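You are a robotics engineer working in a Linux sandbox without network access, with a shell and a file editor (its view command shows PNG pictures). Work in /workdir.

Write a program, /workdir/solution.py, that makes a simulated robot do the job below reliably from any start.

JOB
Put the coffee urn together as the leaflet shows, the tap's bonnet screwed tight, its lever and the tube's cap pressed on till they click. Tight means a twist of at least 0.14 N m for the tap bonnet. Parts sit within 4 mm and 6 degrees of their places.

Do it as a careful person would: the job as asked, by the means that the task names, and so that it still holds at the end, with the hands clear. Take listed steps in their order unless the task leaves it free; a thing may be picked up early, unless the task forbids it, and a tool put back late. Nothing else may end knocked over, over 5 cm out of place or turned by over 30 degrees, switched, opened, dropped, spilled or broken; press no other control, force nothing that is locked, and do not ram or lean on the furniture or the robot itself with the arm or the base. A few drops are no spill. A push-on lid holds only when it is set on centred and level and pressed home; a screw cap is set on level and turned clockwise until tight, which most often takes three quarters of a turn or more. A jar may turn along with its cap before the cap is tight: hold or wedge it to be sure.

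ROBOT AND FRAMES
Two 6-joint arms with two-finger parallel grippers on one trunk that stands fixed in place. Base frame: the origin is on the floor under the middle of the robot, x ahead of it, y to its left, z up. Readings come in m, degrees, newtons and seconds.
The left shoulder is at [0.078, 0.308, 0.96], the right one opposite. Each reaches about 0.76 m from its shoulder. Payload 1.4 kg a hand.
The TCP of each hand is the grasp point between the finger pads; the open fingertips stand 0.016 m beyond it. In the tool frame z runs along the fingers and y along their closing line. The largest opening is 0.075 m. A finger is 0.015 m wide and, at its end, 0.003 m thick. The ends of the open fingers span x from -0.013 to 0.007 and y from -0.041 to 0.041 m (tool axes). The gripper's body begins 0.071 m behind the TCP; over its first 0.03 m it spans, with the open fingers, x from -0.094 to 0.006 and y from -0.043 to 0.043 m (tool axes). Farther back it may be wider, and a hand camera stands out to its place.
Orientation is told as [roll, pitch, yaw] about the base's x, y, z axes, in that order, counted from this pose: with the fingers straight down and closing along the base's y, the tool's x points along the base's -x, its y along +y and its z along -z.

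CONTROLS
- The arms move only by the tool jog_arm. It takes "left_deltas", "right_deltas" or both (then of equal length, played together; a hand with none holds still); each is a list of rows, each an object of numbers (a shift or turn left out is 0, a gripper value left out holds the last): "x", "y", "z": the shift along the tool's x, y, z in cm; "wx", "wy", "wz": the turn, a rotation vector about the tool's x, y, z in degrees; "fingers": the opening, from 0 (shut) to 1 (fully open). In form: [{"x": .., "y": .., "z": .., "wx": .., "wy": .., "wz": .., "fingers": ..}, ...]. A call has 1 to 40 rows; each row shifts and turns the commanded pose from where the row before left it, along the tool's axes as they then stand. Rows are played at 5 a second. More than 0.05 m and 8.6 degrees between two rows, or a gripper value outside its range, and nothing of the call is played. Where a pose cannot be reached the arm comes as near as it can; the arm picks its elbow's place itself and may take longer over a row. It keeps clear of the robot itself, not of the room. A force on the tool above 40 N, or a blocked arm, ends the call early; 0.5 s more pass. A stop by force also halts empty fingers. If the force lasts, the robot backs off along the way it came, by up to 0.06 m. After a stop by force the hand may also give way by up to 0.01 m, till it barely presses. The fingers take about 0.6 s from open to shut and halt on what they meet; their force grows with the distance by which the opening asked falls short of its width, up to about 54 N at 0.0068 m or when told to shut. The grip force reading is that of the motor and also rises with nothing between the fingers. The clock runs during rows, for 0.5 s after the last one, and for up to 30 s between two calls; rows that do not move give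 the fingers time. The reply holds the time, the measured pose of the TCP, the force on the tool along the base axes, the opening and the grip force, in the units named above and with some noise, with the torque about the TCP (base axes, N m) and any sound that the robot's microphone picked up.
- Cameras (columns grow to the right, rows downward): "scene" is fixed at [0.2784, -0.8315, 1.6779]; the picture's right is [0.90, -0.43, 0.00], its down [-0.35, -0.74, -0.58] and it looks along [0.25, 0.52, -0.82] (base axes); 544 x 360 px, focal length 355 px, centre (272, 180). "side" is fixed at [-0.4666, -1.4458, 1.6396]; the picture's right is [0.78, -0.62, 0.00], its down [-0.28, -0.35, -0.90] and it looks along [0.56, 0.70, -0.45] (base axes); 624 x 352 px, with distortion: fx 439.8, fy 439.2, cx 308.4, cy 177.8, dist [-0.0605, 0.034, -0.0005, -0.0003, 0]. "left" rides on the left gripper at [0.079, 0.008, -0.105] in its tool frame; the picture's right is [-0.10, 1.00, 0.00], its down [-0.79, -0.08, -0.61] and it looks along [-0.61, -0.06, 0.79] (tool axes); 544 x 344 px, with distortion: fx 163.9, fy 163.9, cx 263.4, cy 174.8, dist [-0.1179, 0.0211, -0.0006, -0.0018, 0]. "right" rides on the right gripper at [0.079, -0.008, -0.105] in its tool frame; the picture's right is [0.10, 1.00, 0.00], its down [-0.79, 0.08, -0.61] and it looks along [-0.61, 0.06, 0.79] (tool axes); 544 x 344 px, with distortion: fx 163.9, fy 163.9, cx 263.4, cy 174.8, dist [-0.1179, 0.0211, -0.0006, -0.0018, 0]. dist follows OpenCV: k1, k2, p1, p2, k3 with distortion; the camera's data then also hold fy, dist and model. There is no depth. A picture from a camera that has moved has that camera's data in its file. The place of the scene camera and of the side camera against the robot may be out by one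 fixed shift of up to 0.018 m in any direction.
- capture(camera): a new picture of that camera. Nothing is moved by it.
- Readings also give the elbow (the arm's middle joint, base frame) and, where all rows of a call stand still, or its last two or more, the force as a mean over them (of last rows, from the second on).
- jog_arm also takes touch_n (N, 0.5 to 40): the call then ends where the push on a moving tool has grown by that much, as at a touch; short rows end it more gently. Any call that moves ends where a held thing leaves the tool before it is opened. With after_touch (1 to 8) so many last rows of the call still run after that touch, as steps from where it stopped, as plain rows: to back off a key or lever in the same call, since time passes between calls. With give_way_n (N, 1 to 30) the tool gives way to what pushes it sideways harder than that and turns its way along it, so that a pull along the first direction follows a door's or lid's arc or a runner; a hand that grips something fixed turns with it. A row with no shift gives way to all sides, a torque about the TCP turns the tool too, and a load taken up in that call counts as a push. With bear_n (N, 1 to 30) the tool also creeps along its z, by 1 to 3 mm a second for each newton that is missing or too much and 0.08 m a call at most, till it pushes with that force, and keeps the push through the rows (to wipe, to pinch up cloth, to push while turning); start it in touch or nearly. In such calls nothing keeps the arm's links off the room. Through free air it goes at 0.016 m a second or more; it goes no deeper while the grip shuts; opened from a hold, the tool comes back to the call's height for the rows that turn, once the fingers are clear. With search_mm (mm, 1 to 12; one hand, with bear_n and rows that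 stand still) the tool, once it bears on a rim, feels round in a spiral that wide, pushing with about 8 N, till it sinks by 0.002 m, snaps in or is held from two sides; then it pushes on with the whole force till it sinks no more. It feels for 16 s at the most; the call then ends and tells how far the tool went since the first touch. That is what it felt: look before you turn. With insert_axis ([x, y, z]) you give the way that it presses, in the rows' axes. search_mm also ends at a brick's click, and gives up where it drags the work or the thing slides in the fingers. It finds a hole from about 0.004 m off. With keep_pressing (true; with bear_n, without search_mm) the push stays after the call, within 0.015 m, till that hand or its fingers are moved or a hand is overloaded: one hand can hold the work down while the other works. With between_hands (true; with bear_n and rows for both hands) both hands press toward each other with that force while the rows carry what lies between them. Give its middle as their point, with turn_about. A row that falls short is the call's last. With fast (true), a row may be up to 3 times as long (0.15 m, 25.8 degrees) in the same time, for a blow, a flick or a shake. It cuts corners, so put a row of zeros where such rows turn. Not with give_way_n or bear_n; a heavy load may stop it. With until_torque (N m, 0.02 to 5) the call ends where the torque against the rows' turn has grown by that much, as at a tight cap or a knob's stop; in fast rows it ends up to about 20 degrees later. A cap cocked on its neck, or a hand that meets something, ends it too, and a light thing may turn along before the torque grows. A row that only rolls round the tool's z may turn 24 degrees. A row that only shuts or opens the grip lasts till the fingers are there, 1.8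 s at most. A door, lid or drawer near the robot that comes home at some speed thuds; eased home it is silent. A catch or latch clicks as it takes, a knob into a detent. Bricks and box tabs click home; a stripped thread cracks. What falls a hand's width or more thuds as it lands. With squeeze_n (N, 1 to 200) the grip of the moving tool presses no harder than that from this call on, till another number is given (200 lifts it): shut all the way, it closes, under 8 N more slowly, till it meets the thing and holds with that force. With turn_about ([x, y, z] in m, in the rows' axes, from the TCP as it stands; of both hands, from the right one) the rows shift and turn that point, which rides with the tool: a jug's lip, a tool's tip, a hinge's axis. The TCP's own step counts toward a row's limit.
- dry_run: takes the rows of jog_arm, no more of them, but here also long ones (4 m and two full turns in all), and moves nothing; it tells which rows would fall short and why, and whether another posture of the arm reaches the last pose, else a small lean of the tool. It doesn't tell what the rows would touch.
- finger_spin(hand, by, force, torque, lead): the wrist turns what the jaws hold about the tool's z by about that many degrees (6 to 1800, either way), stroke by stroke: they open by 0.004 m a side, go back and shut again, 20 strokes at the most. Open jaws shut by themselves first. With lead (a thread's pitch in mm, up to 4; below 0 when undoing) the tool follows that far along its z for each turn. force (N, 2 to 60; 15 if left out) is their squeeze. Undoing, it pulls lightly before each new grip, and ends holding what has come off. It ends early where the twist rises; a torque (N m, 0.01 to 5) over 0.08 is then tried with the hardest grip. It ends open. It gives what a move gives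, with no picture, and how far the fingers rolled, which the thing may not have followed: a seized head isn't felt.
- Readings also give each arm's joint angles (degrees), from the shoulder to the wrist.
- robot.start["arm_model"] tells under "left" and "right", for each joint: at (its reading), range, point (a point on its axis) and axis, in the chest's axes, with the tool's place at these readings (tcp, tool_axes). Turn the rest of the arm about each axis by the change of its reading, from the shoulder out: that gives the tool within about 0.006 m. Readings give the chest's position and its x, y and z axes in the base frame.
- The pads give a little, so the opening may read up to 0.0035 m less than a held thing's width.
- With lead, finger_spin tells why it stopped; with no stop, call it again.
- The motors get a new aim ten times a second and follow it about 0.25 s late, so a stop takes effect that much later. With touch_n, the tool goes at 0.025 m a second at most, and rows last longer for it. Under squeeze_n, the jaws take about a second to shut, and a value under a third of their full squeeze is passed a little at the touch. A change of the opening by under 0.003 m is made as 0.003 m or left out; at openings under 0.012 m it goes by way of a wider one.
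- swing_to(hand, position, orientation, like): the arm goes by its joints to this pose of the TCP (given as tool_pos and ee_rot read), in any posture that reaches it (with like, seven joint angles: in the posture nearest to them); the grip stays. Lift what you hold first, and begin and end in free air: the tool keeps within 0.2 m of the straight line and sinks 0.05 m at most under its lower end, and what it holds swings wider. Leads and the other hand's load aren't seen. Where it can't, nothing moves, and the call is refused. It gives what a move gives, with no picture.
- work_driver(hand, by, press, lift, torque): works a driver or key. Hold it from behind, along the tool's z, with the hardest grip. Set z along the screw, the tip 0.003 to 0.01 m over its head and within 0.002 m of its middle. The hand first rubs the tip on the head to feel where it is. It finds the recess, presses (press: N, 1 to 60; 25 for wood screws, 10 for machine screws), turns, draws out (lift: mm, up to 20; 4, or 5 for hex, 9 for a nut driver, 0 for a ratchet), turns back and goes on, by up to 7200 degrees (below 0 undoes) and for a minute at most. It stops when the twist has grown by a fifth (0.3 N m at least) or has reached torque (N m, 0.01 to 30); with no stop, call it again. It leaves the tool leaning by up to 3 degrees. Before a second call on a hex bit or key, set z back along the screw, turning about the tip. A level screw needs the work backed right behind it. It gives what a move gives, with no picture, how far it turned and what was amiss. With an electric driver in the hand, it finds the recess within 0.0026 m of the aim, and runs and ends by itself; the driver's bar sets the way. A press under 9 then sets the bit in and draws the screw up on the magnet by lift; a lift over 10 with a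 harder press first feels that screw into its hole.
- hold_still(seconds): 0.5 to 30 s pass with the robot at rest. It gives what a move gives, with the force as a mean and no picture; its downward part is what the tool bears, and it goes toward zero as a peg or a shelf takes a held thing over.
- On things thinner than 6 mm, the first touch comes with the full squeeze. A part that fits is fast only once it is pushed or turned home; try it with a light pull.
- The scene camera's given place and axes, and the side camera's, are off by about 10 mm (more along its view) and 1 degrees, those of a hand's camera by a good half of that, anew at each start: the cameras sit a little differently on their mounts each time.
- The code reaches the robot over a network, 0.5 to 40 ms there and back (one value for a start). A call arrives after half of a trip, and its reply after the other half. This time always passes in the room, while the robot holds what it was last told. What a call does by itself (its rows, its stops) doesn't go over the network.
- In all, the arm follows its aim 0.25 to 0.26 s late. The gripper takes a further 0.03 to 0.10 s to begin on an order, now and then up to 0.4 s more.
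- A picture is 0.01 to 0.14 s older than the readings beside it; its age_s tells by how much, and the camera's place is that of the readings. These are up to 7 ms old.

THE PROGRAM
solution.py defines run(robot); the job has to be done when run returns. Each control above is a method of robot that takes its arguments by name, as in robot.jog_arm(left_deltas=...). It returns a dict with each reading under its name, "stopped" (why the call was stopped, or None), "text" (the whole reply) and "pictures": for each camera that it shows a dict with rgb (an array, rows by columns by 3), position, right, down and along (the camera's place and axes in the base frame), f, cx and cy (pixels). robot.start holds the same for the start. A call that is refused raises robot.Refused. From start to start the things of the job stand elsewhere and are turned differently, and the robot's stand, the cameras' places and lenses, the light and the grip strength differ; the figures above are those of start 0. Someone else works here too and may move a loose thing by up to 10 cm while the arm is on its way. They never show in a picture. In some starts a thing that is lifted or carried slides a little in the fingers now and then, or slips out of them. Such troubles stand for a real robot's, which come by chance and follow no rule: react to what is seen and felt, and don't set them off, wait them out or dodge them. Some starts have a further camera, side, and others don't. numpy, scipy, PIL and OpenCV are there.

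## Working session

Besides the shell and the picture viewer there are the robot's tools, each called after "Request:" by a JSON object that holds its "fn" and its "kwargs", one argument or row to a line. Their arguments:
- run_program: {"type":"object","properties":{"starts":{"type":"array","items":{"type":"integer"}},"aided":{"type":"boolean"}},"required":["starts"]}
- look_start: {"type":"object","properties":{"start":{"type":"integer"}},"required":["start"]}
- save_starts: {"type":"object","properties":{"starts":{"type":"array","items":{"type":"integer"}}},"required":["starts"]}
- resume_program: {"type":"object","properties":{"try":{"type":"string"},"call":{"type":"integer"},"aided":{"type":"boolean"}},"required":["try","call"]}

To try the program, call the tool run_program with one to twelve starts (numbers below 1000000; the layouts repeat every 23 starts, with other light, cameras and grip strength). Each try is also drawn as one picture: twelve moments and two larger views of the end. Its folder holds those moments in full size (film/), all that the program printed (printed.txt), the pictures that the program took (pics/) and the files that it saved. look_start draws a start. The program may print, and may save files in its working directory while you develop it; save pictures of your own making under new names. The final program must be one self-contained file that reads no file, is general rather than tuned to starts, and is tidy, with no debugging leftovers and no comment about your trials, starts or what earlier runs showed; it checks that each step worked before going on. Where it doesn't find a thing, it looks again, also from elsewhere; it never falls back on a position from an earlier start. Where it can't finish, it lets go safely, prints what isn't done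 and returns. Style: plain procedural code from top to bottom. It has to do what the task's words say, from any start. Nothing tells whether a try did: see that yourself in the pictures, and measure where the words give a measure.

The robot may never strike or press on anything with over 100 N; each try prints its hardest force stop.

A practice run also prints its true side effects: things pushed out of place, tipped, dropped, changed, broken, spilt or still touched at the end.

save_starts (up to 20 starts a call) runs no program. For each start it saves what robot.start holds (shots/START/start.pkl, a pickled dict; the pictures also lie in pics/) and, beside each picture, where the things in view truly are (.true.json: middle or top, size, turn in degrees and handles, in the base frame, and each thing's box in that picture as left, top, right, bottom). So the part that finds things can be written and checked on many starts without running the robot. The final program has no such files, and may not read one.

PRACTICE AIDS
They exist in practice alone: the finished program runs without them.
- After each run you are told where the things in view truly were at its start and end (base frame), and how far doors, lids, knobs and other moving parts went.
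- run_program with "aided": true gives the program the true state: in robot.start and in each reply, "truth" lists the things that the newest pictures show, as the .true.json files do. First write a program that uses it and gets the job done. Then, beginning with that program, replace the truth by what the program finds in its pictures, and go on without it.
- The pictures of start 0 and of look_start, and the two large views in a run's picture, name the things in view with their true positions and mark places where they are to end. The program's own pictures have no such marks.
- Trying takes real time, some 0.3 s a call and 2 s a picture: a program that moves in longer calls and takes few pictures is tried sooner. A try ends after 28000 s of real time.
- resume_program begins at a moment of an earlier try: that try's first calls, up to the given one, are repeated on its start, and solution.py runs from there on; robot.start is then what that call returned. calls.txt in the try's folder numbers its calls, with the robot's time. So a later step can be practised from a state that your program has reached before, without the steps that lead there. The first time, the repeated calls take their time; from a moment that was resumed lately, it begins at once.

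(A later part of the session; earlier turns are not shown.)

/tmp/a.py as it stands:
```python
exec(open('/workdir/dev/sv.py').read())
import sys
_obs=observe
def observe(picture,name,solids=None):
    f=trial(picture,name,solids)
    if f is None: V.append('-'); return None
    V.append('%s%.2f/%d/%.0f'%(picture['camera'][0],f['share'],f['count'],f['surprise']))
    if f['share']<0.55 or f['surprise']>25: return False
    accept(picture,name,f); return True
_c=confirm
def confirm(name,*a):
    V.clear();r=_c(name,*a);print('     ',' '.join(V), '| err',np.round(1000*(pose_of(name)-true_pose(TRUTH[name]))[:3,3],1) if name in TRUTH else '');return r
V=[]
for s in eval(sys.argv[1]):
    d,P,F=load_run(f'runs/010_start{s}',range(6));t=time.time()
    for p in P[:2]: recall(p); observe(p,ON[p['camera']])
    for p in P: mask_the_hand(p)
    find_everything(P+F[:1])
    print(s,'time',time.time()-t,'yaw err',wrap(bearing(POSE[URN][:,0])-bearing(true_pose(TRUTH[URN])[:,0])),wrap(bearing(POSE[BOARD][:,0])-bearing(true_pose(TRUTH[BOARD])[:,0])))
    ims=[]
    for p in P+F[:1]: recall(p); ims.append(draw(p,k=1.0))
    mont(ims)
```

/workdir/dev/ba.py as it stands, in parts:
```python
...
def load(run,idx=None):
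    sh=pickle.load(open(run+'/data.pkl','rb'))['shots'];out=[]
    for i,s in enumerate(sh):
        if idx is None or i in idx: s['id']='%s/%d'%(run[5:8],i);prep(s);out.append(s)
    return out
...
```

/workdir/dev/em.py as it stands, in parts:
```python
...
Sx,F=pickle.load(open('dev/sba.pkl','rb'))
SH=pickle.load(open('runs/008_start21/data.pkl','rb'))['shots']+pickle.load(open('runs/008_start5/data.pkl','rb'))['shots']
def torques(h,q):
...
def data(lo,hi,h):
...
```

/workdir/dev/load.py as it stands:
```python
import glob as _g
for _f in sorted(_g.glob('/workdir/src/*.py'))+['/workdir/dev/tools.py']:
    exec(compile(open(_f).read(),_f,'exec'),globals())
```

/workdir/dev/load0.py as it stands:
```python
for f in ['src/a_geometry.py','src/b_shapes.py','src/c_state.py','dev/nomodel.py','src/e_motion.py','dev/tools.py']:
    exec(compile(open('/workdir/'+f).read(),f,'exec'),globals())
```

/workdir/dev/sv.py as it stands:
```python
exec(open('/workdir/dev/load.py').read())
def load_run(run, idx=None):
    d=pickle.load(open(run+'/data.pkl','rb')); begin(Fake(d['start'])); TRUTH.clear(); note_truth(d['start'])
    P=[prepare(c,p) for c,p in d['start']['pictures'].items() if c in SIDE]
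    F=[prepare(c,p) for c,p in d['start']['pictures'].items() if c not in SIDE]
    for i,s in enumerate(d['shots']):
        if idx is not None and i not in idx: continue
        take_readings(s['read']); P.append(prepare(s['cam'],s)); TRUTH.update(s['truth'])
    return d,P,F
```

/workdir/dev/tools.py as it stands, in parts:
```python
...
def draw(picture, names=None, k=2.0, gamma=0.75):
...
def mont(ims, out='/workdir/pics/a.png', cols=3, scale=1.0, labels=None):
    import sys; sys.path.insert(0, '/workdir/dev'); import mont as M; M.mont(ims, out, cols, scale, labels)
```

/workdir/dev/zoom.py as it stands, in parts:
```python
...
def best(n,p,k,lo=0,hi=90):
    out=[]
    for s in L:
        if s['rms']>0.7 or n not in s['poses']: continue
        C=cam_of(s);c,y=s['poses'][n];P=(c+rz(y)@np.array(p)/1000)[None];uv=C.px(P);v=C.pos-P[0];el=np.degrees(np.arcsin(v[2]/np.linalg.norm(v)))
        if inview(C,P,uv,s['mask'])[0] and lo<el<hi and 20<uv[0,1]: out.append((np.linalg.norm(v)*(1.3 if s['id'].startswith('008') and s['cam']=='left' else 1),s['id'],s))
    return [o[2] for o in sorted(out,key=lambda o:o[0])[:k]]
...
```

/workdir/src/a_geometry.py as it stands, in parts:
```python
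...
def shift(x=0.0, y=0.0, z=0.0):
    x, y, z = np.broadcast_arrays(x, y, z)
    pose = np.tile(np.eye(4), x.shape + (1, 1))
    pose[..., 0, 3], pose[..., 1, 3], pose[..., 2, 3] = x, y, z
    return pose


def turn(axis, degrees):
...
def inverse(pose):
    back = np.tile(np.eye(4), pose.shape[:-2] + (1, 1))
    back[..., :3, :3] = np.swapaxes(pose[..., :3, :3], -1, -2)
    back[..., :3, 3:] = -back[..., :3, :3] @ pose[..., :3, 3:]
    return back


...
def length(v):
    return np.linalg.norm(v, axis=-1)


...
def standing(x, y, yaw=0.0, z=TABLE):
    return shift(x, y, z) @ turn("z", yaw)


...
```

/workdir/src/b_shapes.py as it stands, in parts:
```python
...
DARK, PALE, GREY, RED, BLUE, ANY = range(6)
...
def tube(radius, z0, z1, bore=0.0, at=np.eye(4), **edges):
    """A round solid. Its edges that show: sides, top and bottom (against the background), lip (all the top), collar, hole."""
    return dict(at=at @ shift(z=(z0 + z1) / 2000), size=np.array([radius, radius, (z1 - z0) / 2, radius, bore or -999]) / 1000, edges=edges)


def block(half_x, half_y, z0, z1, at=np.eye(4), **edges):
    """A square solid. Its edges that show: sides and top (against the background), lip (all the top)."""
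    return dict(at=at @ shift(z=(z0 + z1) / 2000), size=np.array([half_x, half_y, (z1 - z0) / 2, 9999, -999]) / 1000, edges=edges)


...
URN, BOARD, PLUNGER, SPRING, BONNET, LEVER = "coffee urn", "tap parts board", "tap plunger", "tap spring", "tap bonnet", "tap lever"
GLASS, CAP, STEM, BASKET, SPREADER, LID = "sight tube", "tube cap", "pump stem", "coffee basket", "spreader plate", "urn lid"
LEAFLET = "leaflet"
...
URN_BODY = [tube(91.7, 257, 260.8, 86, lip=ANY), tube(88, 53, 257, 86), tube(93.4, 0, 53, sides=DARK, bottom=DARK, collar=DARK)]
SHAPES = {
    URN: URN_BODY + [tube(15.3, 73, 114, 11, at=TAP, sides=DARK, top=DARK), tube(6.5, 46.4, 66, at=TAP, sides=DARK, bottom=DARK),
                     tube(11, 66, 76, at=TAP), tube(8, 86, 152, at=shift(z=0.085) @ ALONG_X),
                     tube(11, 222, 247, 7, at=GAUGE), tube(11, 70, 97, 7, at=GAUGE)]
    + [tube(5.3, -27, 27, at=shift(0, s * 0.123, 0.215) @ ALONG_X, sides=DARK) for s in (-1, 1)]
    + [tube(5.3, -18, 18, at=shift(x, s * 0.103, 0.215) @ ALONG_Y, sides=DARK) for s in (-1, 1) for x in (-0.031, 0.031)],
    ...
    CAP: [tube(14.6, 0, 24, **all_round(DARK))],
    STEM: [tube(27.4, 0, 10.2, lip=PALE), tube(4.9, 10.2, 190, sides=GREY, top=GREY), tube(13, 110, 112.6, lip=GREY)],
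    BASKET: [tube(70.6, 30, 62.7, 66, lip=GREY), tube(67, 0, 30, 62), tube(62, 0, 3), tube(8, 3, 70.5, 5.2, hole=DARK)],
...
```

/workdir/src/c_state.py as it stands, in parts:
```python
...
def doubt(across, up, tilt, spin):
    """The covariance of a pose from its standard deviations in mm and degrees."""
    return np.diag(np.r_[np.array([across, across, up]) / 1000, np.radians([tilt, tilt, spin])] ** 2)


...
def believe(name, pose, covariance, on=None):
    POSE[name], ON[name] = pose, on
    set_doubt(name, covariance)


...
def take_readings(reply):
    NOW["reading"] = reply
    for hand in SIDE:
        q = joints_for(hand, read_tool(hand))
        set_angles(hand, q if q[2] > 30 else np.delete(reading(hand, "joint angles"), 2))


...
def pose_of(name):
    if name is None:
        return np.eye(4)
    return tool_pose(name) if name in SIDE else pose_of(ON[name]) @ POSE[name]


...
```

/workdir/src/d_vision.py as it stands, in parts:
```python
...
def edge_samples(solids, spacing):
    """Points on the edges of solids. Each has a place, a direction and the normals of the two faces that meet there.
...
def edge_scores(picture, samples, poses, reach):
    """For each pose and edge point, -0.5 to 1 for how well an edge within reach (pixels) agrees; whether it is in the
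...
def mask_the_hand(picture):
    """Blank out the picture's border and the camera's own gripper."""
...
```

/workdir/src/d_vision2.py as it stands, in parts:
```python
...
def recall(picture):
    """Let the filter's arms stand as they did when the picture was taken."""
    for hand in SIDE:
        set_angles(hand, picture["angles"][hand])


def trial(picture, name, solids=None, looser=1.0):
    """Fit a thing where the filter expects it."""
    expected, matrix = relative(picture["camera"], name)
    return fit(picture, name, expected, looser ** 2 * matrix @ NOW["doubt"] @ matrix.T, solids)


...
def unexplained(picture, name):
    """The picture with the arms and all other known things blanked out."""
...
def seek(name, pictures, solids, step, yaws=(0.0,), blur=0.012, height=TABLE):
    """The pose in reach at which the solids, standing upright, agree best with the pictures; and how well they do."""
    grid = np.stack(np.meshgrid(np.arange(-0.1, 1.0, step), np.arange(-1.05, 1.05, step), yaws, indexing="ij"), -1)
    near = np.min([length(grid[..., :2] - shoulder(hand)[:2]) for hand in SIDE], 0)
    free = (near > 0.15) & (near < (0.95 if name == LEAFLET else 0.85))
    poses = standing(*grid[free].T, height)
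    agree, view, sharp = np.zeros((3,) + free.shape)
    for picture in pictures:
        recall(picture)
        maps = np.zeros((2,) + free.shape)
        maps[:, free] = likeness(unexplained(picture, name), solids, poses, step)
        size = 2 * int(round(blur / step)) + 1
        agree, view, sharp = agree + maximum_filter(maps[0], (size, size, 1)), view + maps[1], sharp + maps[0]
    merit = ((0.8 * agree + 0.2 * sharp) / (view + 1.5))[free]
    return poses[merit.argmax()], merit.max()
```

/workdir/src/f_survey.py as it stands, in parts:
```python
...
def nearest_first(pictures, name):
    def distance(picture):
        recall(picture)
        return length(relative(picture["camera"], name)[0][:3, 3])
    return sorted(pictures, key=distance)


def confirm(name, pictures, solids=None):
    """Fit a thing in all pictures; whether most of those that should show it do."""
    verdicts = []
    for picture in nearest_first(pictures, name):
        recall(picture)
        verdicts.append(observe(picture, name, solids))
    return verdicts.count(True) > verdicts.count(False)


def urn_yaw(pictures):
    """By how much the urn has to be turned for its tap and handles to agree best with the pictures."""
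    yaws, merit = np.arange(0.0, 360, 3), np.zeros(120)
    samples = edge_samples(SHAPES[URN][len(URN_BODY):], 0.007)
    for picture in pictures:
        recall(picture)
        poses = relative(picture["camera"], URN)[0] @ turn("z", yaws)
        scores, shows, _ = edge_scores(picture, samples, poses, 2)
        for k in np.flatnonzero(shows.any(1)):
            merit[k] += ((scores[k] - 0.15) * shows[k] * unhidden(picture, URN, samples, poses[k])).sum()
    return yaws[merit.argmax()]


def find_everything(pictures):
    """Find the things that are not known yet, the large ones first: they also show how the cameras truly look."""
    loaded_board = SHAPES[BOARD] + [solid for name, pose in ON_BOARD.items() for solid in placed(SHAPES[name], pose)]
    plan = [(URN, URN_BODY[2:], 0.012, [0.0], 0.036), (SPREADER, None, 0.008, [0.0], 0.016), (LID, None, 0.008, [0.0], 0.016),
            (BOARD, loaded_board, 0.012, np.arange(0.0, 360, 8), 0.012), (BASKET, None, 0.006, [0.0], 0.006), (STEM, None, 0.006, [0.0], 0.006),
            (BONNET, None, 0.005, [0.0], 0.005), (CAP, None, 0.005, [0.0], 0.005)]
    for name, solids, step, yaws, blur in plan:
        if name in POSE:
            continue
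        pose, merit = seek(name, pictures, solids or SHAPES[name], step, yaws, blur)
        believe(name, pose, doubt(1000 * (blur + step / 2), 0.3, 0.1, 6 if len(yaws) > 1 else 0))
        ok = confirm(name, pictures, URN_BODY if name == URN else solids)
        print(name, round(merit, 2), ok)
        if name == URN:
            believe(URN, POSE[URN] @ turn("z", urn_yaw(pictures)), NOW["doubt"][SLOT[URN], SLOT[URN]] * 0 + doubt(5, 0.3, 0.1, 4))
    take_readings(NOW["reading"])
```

View /workdir/pics/a.png

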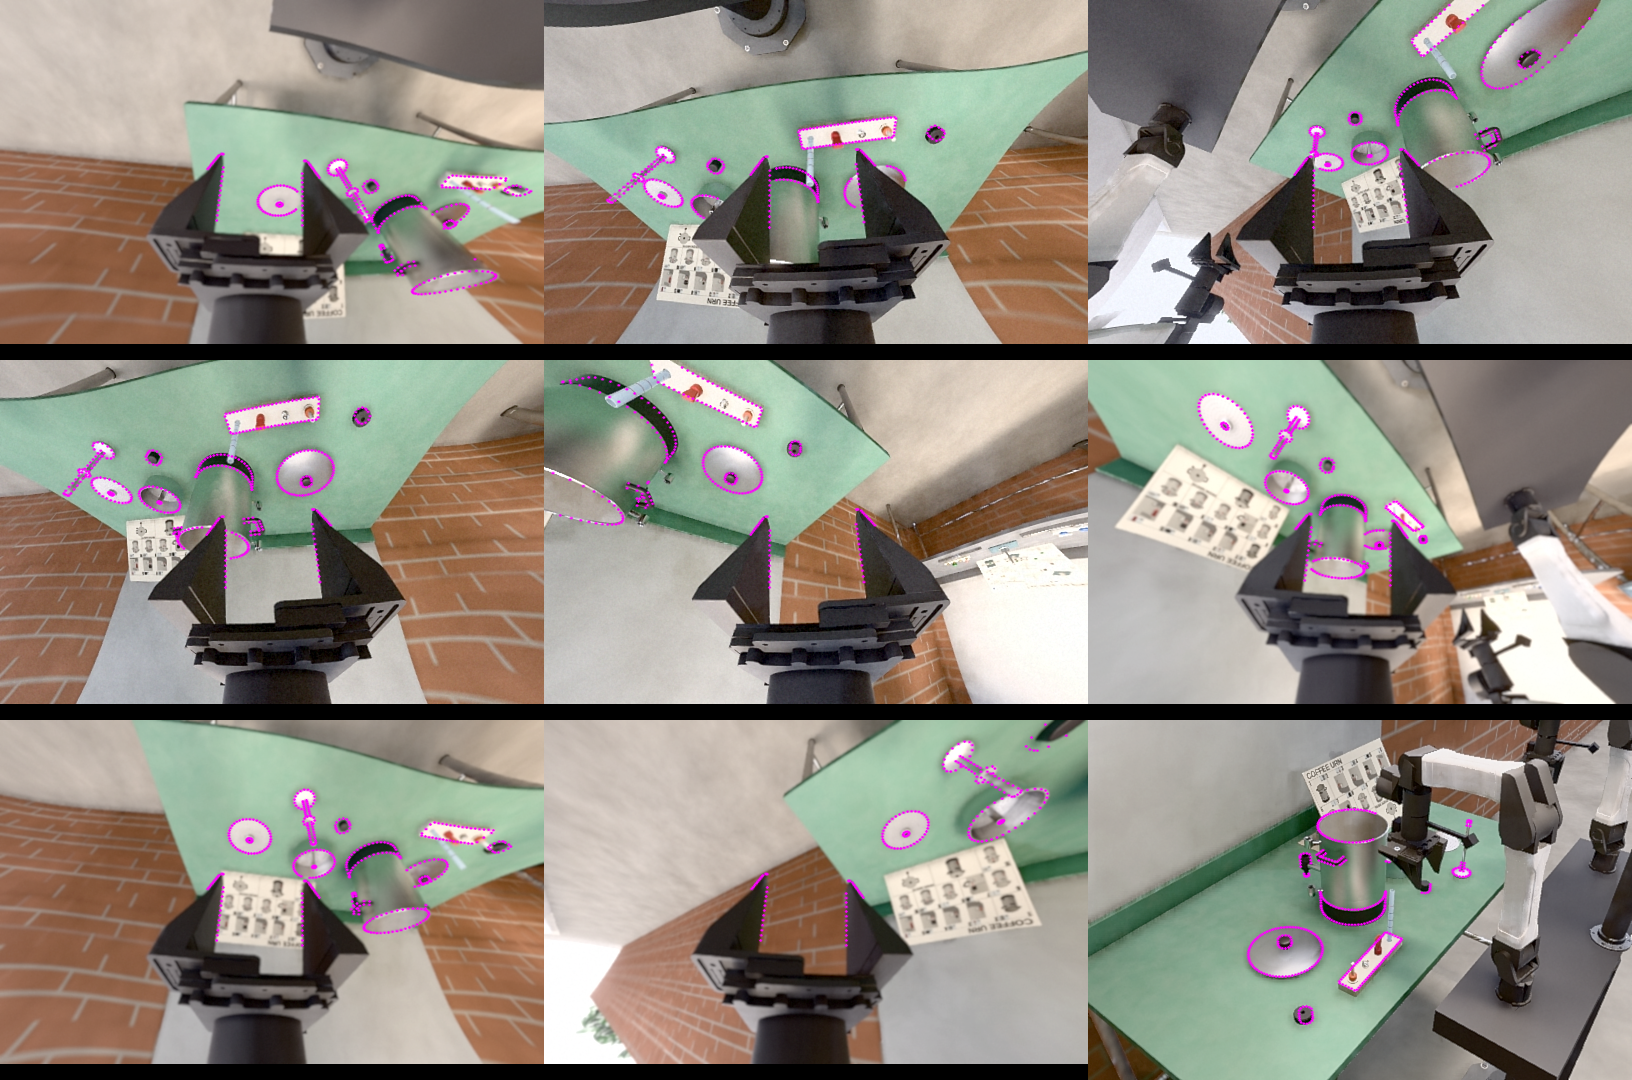

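```bash
cd /workdir; python3 - <<'E'
s=open('src/d_vision2.py').read()
s=s.replace('''    """The pose in reach at which the solids, standing upright, agree best with the pictures; and how well they do."""''','''    """The few poses in reach at which the solids, standing upright, agree best with the pictures."""''')
s=s.replace('''    return poses[merit.argmax()], merit.max()
''','''    best, least = [], max(0.2, 0.7 * merit.max())
    while merit.max() > least and len(best) < 4:
        best.append(poses[merit.argmax()])
        merit[length(poses[:, :2, 3] - best[-1][:2, 3]) < 0.04] = 0
    return best
''')
open('src/d_vision2.py','w').write(s)
s=open('src/b_shapes.py').read()
s=s.replace("tube(4.9, 10.2, 190, sides=GREY, top=GREY), tube(13, 110, 112.6, lip=GREY)","tube(4.9, 10.2, 190, sides=ANY, top=ANY), tube(13, 110, 112.6, lip=ANY)")
open('src/b_shapes.py','w').write(s)
s=open('src/f_survey.py').read()
a=s.index('def confirm');b=s.index('def urn_yaw')
s=s[:a]+'''def choose(name, candidates, covariance, pictures, solids):
    """Believe the candidate pose that fits best in the pictures nearest to it, if it fits well."""
    merits = []
    for pose in candidates:
        believe(name, pose, covariance)
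        shares = []
        for picture in nearest_first(pictures, name):
            recall(picture)
            found = trial(picture, name, solids) if len(shares) < 4 else None
            shares += [found["share"]] if found else []
        merits.append((sum(shares) + 0.3) / (len(shares) + 0.6))
    print(name, np.round(merits, 2))
    POSE.pop(name, None)
    if max(merits, default=0) > 0.68:
        believe(name, candidates[int(np.argmax(merits))], covariance)
    return name in POSE


def confirm(name, pictures, solids=None):
    for picture in nearest_first(pictures, name):
        recall(picture)
        observe(picture, name, solids)


'''+s[b:]
a=s.index('    plan = [(URN')
s=s[:a]+'''    plan = [(URN, URN_BODY, 0.012, [0.0], 0.036), (SPREADER, None, 0.008, [0.0], 0.016), (LID, None, 0.008, [0.0], 0.016),
            (BASKET, None, 0.006, [0.0], 0.012), (LEAFLET, None, 0.025, np.arange(-150.0, 20, 7), 0.0),
            (BOARD, loaded_board, 0.014, np.arange(0.0, 360, 10), 0.014), (STEM, None, 0.006, [0.0], 0.006),
            (BONNET, None, 0.005, [0.0], 0.005), (CAP, None, 0.005, [0.0], 0.005)]
    for name, solids, step, yaws, blur in plan:
        if name in POSE:
            continue
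        t0 = time.time()
        candidates = seek(name, pictures, URN_BODY[2:] if name == URN else solids or SHAPES[name], step, yaws, blur)
        t1 = time.time()
        if choose(name, candidates, doubt(1000 * (blur + step / 2), 0.3, 0.1, 6 if len(yaws) > 1 else 0), pictures, solids):
            confirm(name, pictures, solids)
            if name == URN:
                believe(URN, POSE[URN] @ turn("z", urn_yaw(pictures)), doubt(5, 0.3, 0.1, 4))
        print('        t %.1f %.1f'%(t1-t0,time.time()-t1))
    take_readings(NOW["reading"])
'''
open('src/f_survey.py','w').write(s)
E
python3 /tmp/a.py 13,15,22,12,4 | grep -v '        t' | cut -c1-200;  python3 /tmp/a.py 19 | grep  '        t' | tr '\n' ' '
```

```text
coffee urn [0.78 0.88 0.75 0.77]
      l0.93/138/2 l0.89/168/12 l0.91/57/6 l1.00/57/3 r0.46/48/11 r0.89/19/0 r0.85/52/1 - s0.90/31/2 | err [-16.6  12.5   0. ]
spreader plate [0.93]
      r1.00/24/1 l1.00/37/1 r1.00/48/1 l1.00/40/5 r1.00/51/0 l1.00/48/0 r1.00/14/0 - s1.00/20/2 | err [-7.1 10.1 -0. ]
urn lid [0.93]
      l1.00/56/2 l1.00/81/1 l0.97/33/2 - r1.00/48/0 - - - s0.98/100/0 | err [-17.5   7.6   0.1]
coffee basket [0.92]
      l1.00/68/0 l0.99/68/4 l1.00/62/1 r0.95/39/2 r0.94/53/0 - r1.00/51/0 - s1.00/16/1 | err [-10.2   6.6   0. ]
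leaflet [0.67]
tap parts board [0.71]
      l0.92/213/0 - - - r0.50/98/1 - - - s0.86/214/2 | err [-11.6   4.    0. ]
pump stem [0.89 0.37 0.44 0.34]
      l0.92/98/1 l0.93/95/1 l0.95/20/2 l1.00/12/0 - r0.86/58/0 - - s0.89/85/1 | err [-11.    4.3  -0.1]
tap bonnet [0.73 0.89 0.47 0.5 ]
      l1.00/24/0 l1.00/21/0 - - r0.79/14/0 - - - s1.00/23/0 | err [-13.5   3.7   0. ]
tube cap [0.93 0.42 0.5  0.5 ]
      l1.00/19/0 l1.00/19/0 - - r1.00/14/0 - - - s1.00/19/0 | err [-12.6   3.2   0. ]
13 time 30.433303833007812 yaw err -0.9999924894846117 0.18569772347660773
coffee urn [0.88 0.88 0.88 0.88]
      r1.00/41/1 r0.91/108/2 r0.96/103/1 l0.90/100/1 l0.92/104/3 r0.86/69/2 l0.80/92/1 l0.80/41/1 s0.90/169/1 | err [ 1.6  1.2 -0. ]
spreader plate [0.91]
      r1.00/62/0 r1.00/60/1 r1.00/60/0 r0.90/10/1 s0.98/86/2 - l0.90/39/2 l0.86/37/0 - | err [-0.3 -5.3  0. ]
urn lid [0.92]
      l1.00/10/0 l1.00/70/0 l0.93/69/1 l1.00/67/1 r1.00/31/0 r0.90/61/0 r0.96/47/0 - - | err [-0.   1.7 -0. ]
coffee basket [0.78]
      r0.74/38/0 r0.88/56/0 r0.87/54/0 r0.85/54/0 l0.59/44/0 l0.69/42/0 l0.60/35/0 s1.00/76/0 - | err [-0.3 -3.2  0. ]
leaflet [0.77]
      r1.00/21/4 r0.63/86/12 r0.75/71/3 r0.76/71/6 s0.36/160/10 l0.90/31/2 l0.37/52/0 l0.52/50/1 - | err 
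tap parts board [0.83]
      l0.85/47/0 l0.90/187/2 l0.89/179/1 l0.90/179/1 r0.92/157/2 r0.95/148/0 r0.94/143/0 - s0.88/156/1 | err [ 0.1 -1.4  0.1]
pump stem [0.83]
      r0.96/28/0 r0.85/91/0 r0.90/86/0 r0.81/84/1 - l0.79/57/2 l0.85/53/0 - s0.90/97/0 | err [-2.5 -4.3  0. ]
tap bonnet [0.93 0.89]
      r1.00/15/0 r1.00/19/0 r1.00/19/0 r1.00/17/0 l1.00/17/0 l1.00/16/1 l1.00/15/0 - s1.00/19/0 | err [-2.  -2.3  0.1]
tube cap [0.93]
      r1.00/10/0 r1.00/14/0 r1.00/14/0 l1.00/14/0 l1.00/14/0 - l1.00/14/0 - s1.00/17/0 | err [-2.8 -3.   0.1]
15 time 30.199763536453247 yaw err -2.0000001731962698 -0.3734984281626055
coffee urn [0.72 0.72 0.69 0.68]
      l0.85/72/2 r0.39/28/1 r0.83/110/3 r0.75/106/1 l0.89/108/0 r0.81/58/1 l0.84/116/2 l0.71/21/2 s0.85/157/3 | err [17.  8. -0.]
spreader plate [0.92]
      r1.00/65/0 r1.00/63/0 r1.00/60/0 - l0.91/47/1 l0.93/40/1 l1.00/20/0 s1.00/68/0 - | err [16.7  3.7  0. ]
urn lid [0.93]
      l1.00/67/0 - l1.00/66/2 l1.00/63/0 r1.00/50/1 r1.00/11/0 r1.00/41/0 - s1.00/62/1 | err [14.5  7.6  0. ]
coffee basket [0.82]
      r0.96/51/0 r0.86/63/0 r0.83/59/0 r0.83/59/0 l1.00/19/0 l0.54/39/0 l0.61/44/0 - s1.00/66/0 | err [14.5  3.   0.1]
leaflet [0.72 0.66]
      r0.82/11/1 r0.73/105/15 r0.65/103/4 r0.77/64/3 l0.62/56/3 l0.67/46/3 l0.48/67/2 s0.21/127/0 - | err 
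tap parts board [0.85]
      l0.88/188/2 l0.90/197/2 l0.92/191/2 l0.91/85/2 r0.94/163/2 r0.88/161/1 r0.86/157/1 - s0.93/147/1 | err [12.2  3.8  0.1]
pump stem [0.87]
      r0.98/108/1 r0.92/49/1 r0.86/49/3 - l0.97/79/1 l0.92/61/1 - - s0.95/74/0 | err [12.3  0.9  0. ]
tap bonnet [0.76 0.93 0.5 ]
      r1.00/24/0 r1.00/21/0 r1.00/12/0 l1.00/21/0 - l1.00/17/0 l1.00/15/0 - s1.00/18/0 | err [12.4  2.2  0. ]
tube cap [0.93 0.5 ]
      r1.00/19/1 r1.00/17/0 r1.00/15/0 r1.00/15/0 l1.00/14/0 l1.00/14/0 l1.00/14/0 - s1.00/15/1 | err [14.9  1.3  0.1]
22 time 30.91498303413391 yaw err 0.9999982202789397 0.39963888215015686
coffee urn [0.82 0.83 0.79 0.79]
      l0.85/109/1 l0.83/111/1 r0.83/12/0 l0.89/112/4 - r0.80/87/1 r0.80/89/2 r0.62/16/1 s0.90/162/4 | err [ 3.9  9.  -0. ]
spreader plate [0.92]
      r1.00/66/0 r1.00/19/0 r0.98/63/1 r0.95/63/1 l1.00/40/2 l1.00/46/2 - l1.00/40/0 s1.00/71/0 | err [3.4 4.1 0. ]
urn lid [0.92 0.92]
      l1.00/22/3 l1.00/65/1 l1.00/65/4 l0.92/37/1 r0.95/40/1 r1.00/45/0 r0.98/47/1 - s0.96/67/1 | err [-0.9  6.4  0. ]
coffee basket [0.93]
      r1.00/10/0 r1.00/56/0 r1.00/55/0 r1.00/52/0 l0.90/48/0 l0.80/46/1 - l0.82/40/0 s1.00/68/2 | err [0.9 2.5 0. ]
leaflet [0.65 0.35 0.36]
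tap parts board [0.87]
      l0.92/194/0 l0.92/174/1 l0.95/92/1 l0.92/180/4 r0.92/132/1 r0.94/122/0 r0.93/147/0 - s0.94/144/1 | err [0.1 4.9 0.1]
pump stem [0.8  0.67]
      r0.98/89/0 r0.71/84/0 l0.91/77/0 r0.79/76/0 l0.93/75/1 - - l0.80/60/0 s0.92/79/1 | err [0.5 4.2 0. ]
tap bonnet [0.61 0.61 0.93 0.62]
      l1.00/21/0 l1.00/19/0 l1.00/19/2 - r1.00/15/0 - r1.00/14/0 - s1.00/16/0 | err [-1.7  5.3  0. ]
tube cap [0.91 0.61 0.6  0.5 ]
      r1.00/19/0 r0.88/17/0 r1.00/17/0 r1.00/14/0 l1.00/14/0 l1.00/14/1 - l1.00/14/0 s1.00/18/0 | err [0.  2.6 0. ]
12 time 30.82019877433777 yaw err 1.264446893856075e-07 -0.31247257376023185
coffee urn [0.74 0.81 0.69 0.82]
      l0.85/62/3 l0.93/141/0 l0.93/132/1 l0.77/111/1 r0.78/134/1 r0.81/124/1 r0.86/111/2 - s0.98/168/0 | err [ 3.6 -7.5 -0. ]
spreader plate [0.91]
      r1.00/53/0 r0.97/60/1 r0.93/58/1 r1.00/57/1 l1.00/48/7 l1.00/37/4 l0.98/44/1 - - | err [  0.2 -10.6   0.1]
urn lid [0.93]
      l1.00/32/0 l1.00/84/0 l1.00/81/1 l0.98/63/0 r0.94/33/1 r0.98/41/2 r0.91/34/2 - s0.95/110/1 | err [ 3.9 -2.  -0. ]
coffee basket [0.81]
      r0.93/58/0 l1.00/22/1 r0.98/55/0 r0.11/9/0 l0.98/54/0 r0.90/52/1 l1.00/51/1 - - | err [ 0.8 -7.7  0.1]
leaflet [0.51 0.55 0.44]
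tap parts board [0.86]
      l0.90/245/1 l0.90/205/0 l0.92/184/1 l0.94/121/1 r0.76/122/0 r0.84/144/1 r0.79/136/0 - s0.86/216/0 | err [ 1.8 -2.9  0.2]
pump stem [0.7]
      r0.74/89/1 r0.84/91/0 r0.75/91/0 r0.70/82/1 l0.95/73/1 l0.96/46/0 l0.94/64/1 - s0.90/39/1 | err [-1.1 -6.2  0.2]
tap bonnet [0.83 0.93]
      l1.00/20/0 l1.00/20/1 l1.00/19/0 - r1.00/12/0 r0.93/14/1 r0.79/14/0 - s1.00/28/0 | err [ 5.  -0.8  0. ]
tube cap [0.93 0.5 ]
      l1.00/17/1 r1.00/14/0 l1.00/14/0 r1.00/14/0 r1.00/14/1 l1.00/14/0 - - - | err [ 1.3 -4.4  0. ]
4 time 30.41756010055542 yaw err -1.2814638665759048e-05 -0.7029185021565922Traceback (most recent call last):
  File "/tmp/a.py", line 14, in <module>
    for s in eval(sys.argv[1]):
             ~~~~^^^^^^^^^^^^^
TypeError: 'int' object is not iterable
```

View /workdir/pics/a.png

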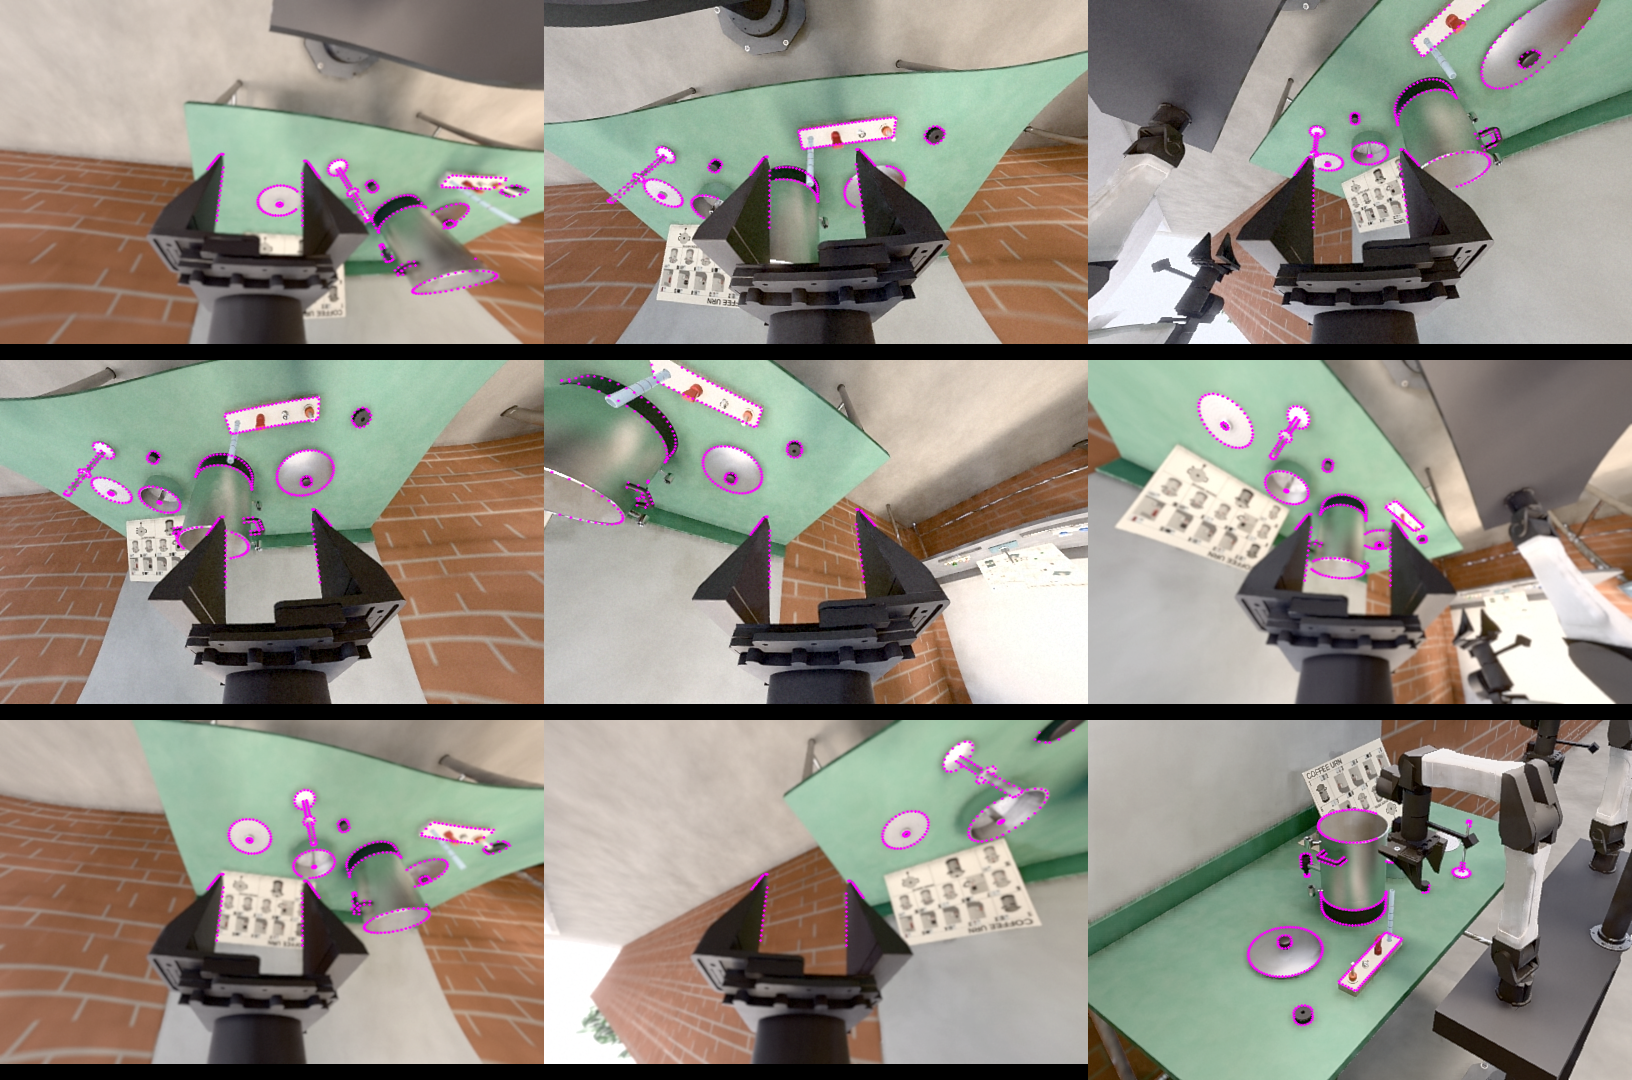

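```bash
cd /workdir; python3 - <<'E'
s=open('src/f_survey.py').read()
s=s.replace("(BONNET, None, 0.005, [0.0], 0.005), (CAP, None, 0.005, [0.0], 0.005)]","(CAP, None, 0.005, [0.0], 0.005), (BONNET, None, 0.005, [0.0], 0.005)]")
open('src/f_survey.py','w').write(s)
E
cat > /tmp/b.py <<'E'
exec(open('/workdir/dev/sv.py').read())
from scipy.optimize import differential_evolution as de
d,P,F=load_run(f'runs/010_start4',range(6))
for p in P[:2]: recall(p); observe(p,ON[p['camera']])
for p in P: mask_the_hand(p)
POSE[LEAFLET]=standing(3,0);ON[LEAFLET]=None
find_everything(P+F[:1]); POSE.pop(LEAFLET)
U=[]
for p in P+F[:1]: recall(p);U.append((unexplained(p,LEAFLET),inverse(pose_of(p['camera']))))
def sol(v): return [block(v[3],v[4]/2,-3,0,at=turn('x',v[5])@shift(0,v[4]/2000,0),lip=PALE)]
def cost(v,r):
    S=edge_samples(sol(v),0.015);a=b=0
    for p,back in U:
        s,sh,_=edge_scores(p,S,back@standing(*v[:3]),r);a+=(s*sh).sum();b+=sh.sum()
    return -a/(b+30)
r=de(cost,[(.65,.85),(-.35,-.15),(-105,-80),(170,230),(250,360),(40,80)],args=(3,),popsize=10,maxiter=50,seed=1,polish=False);print(r.x,r.fun)
r=de(cost,[(x-e,x+e) for x,e in zip(r.x,(.01,.01,2,8,15,4))],args=(1.3,),popsize=8,maxiter=30,seed=1,polish=False);print(r.x,r.fun)
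SHAPES[LEAFLET]=sol(r.x);believe(LEAFLET,standing(*r.x[:3]),doubt(1,1,1,1))
ims=[]
for p in P+F[:1]: recall(p); ims.append(draw(p,[LEAFLET],k=1.0))
mont(ims[3:])
print(pickle.load(open('runs/008_start5/data.pkl','rb'))['shots'][-1]['truth'].get(LEAFLET))
E
python3 /tmp/b.py | tail -22 | grep -v '\[0\.' | tr '\n' ' '
```

```text
        t 0.5 3.1         t 1.1 0.4         t 1.1 0.4         t 1.8 0.3         t 10.6 0.6         t 1.8 0.3         t 2.5 0.3         t 2.5 0.2 [  0.7756  -0.2342 -90.1716 213.713  316.4661  60.2133] -0.8482619128779902 [  0.7819  -0.2331 -90.1827 212.8748 308.0569  61.7072] -0.881225901364664 
```

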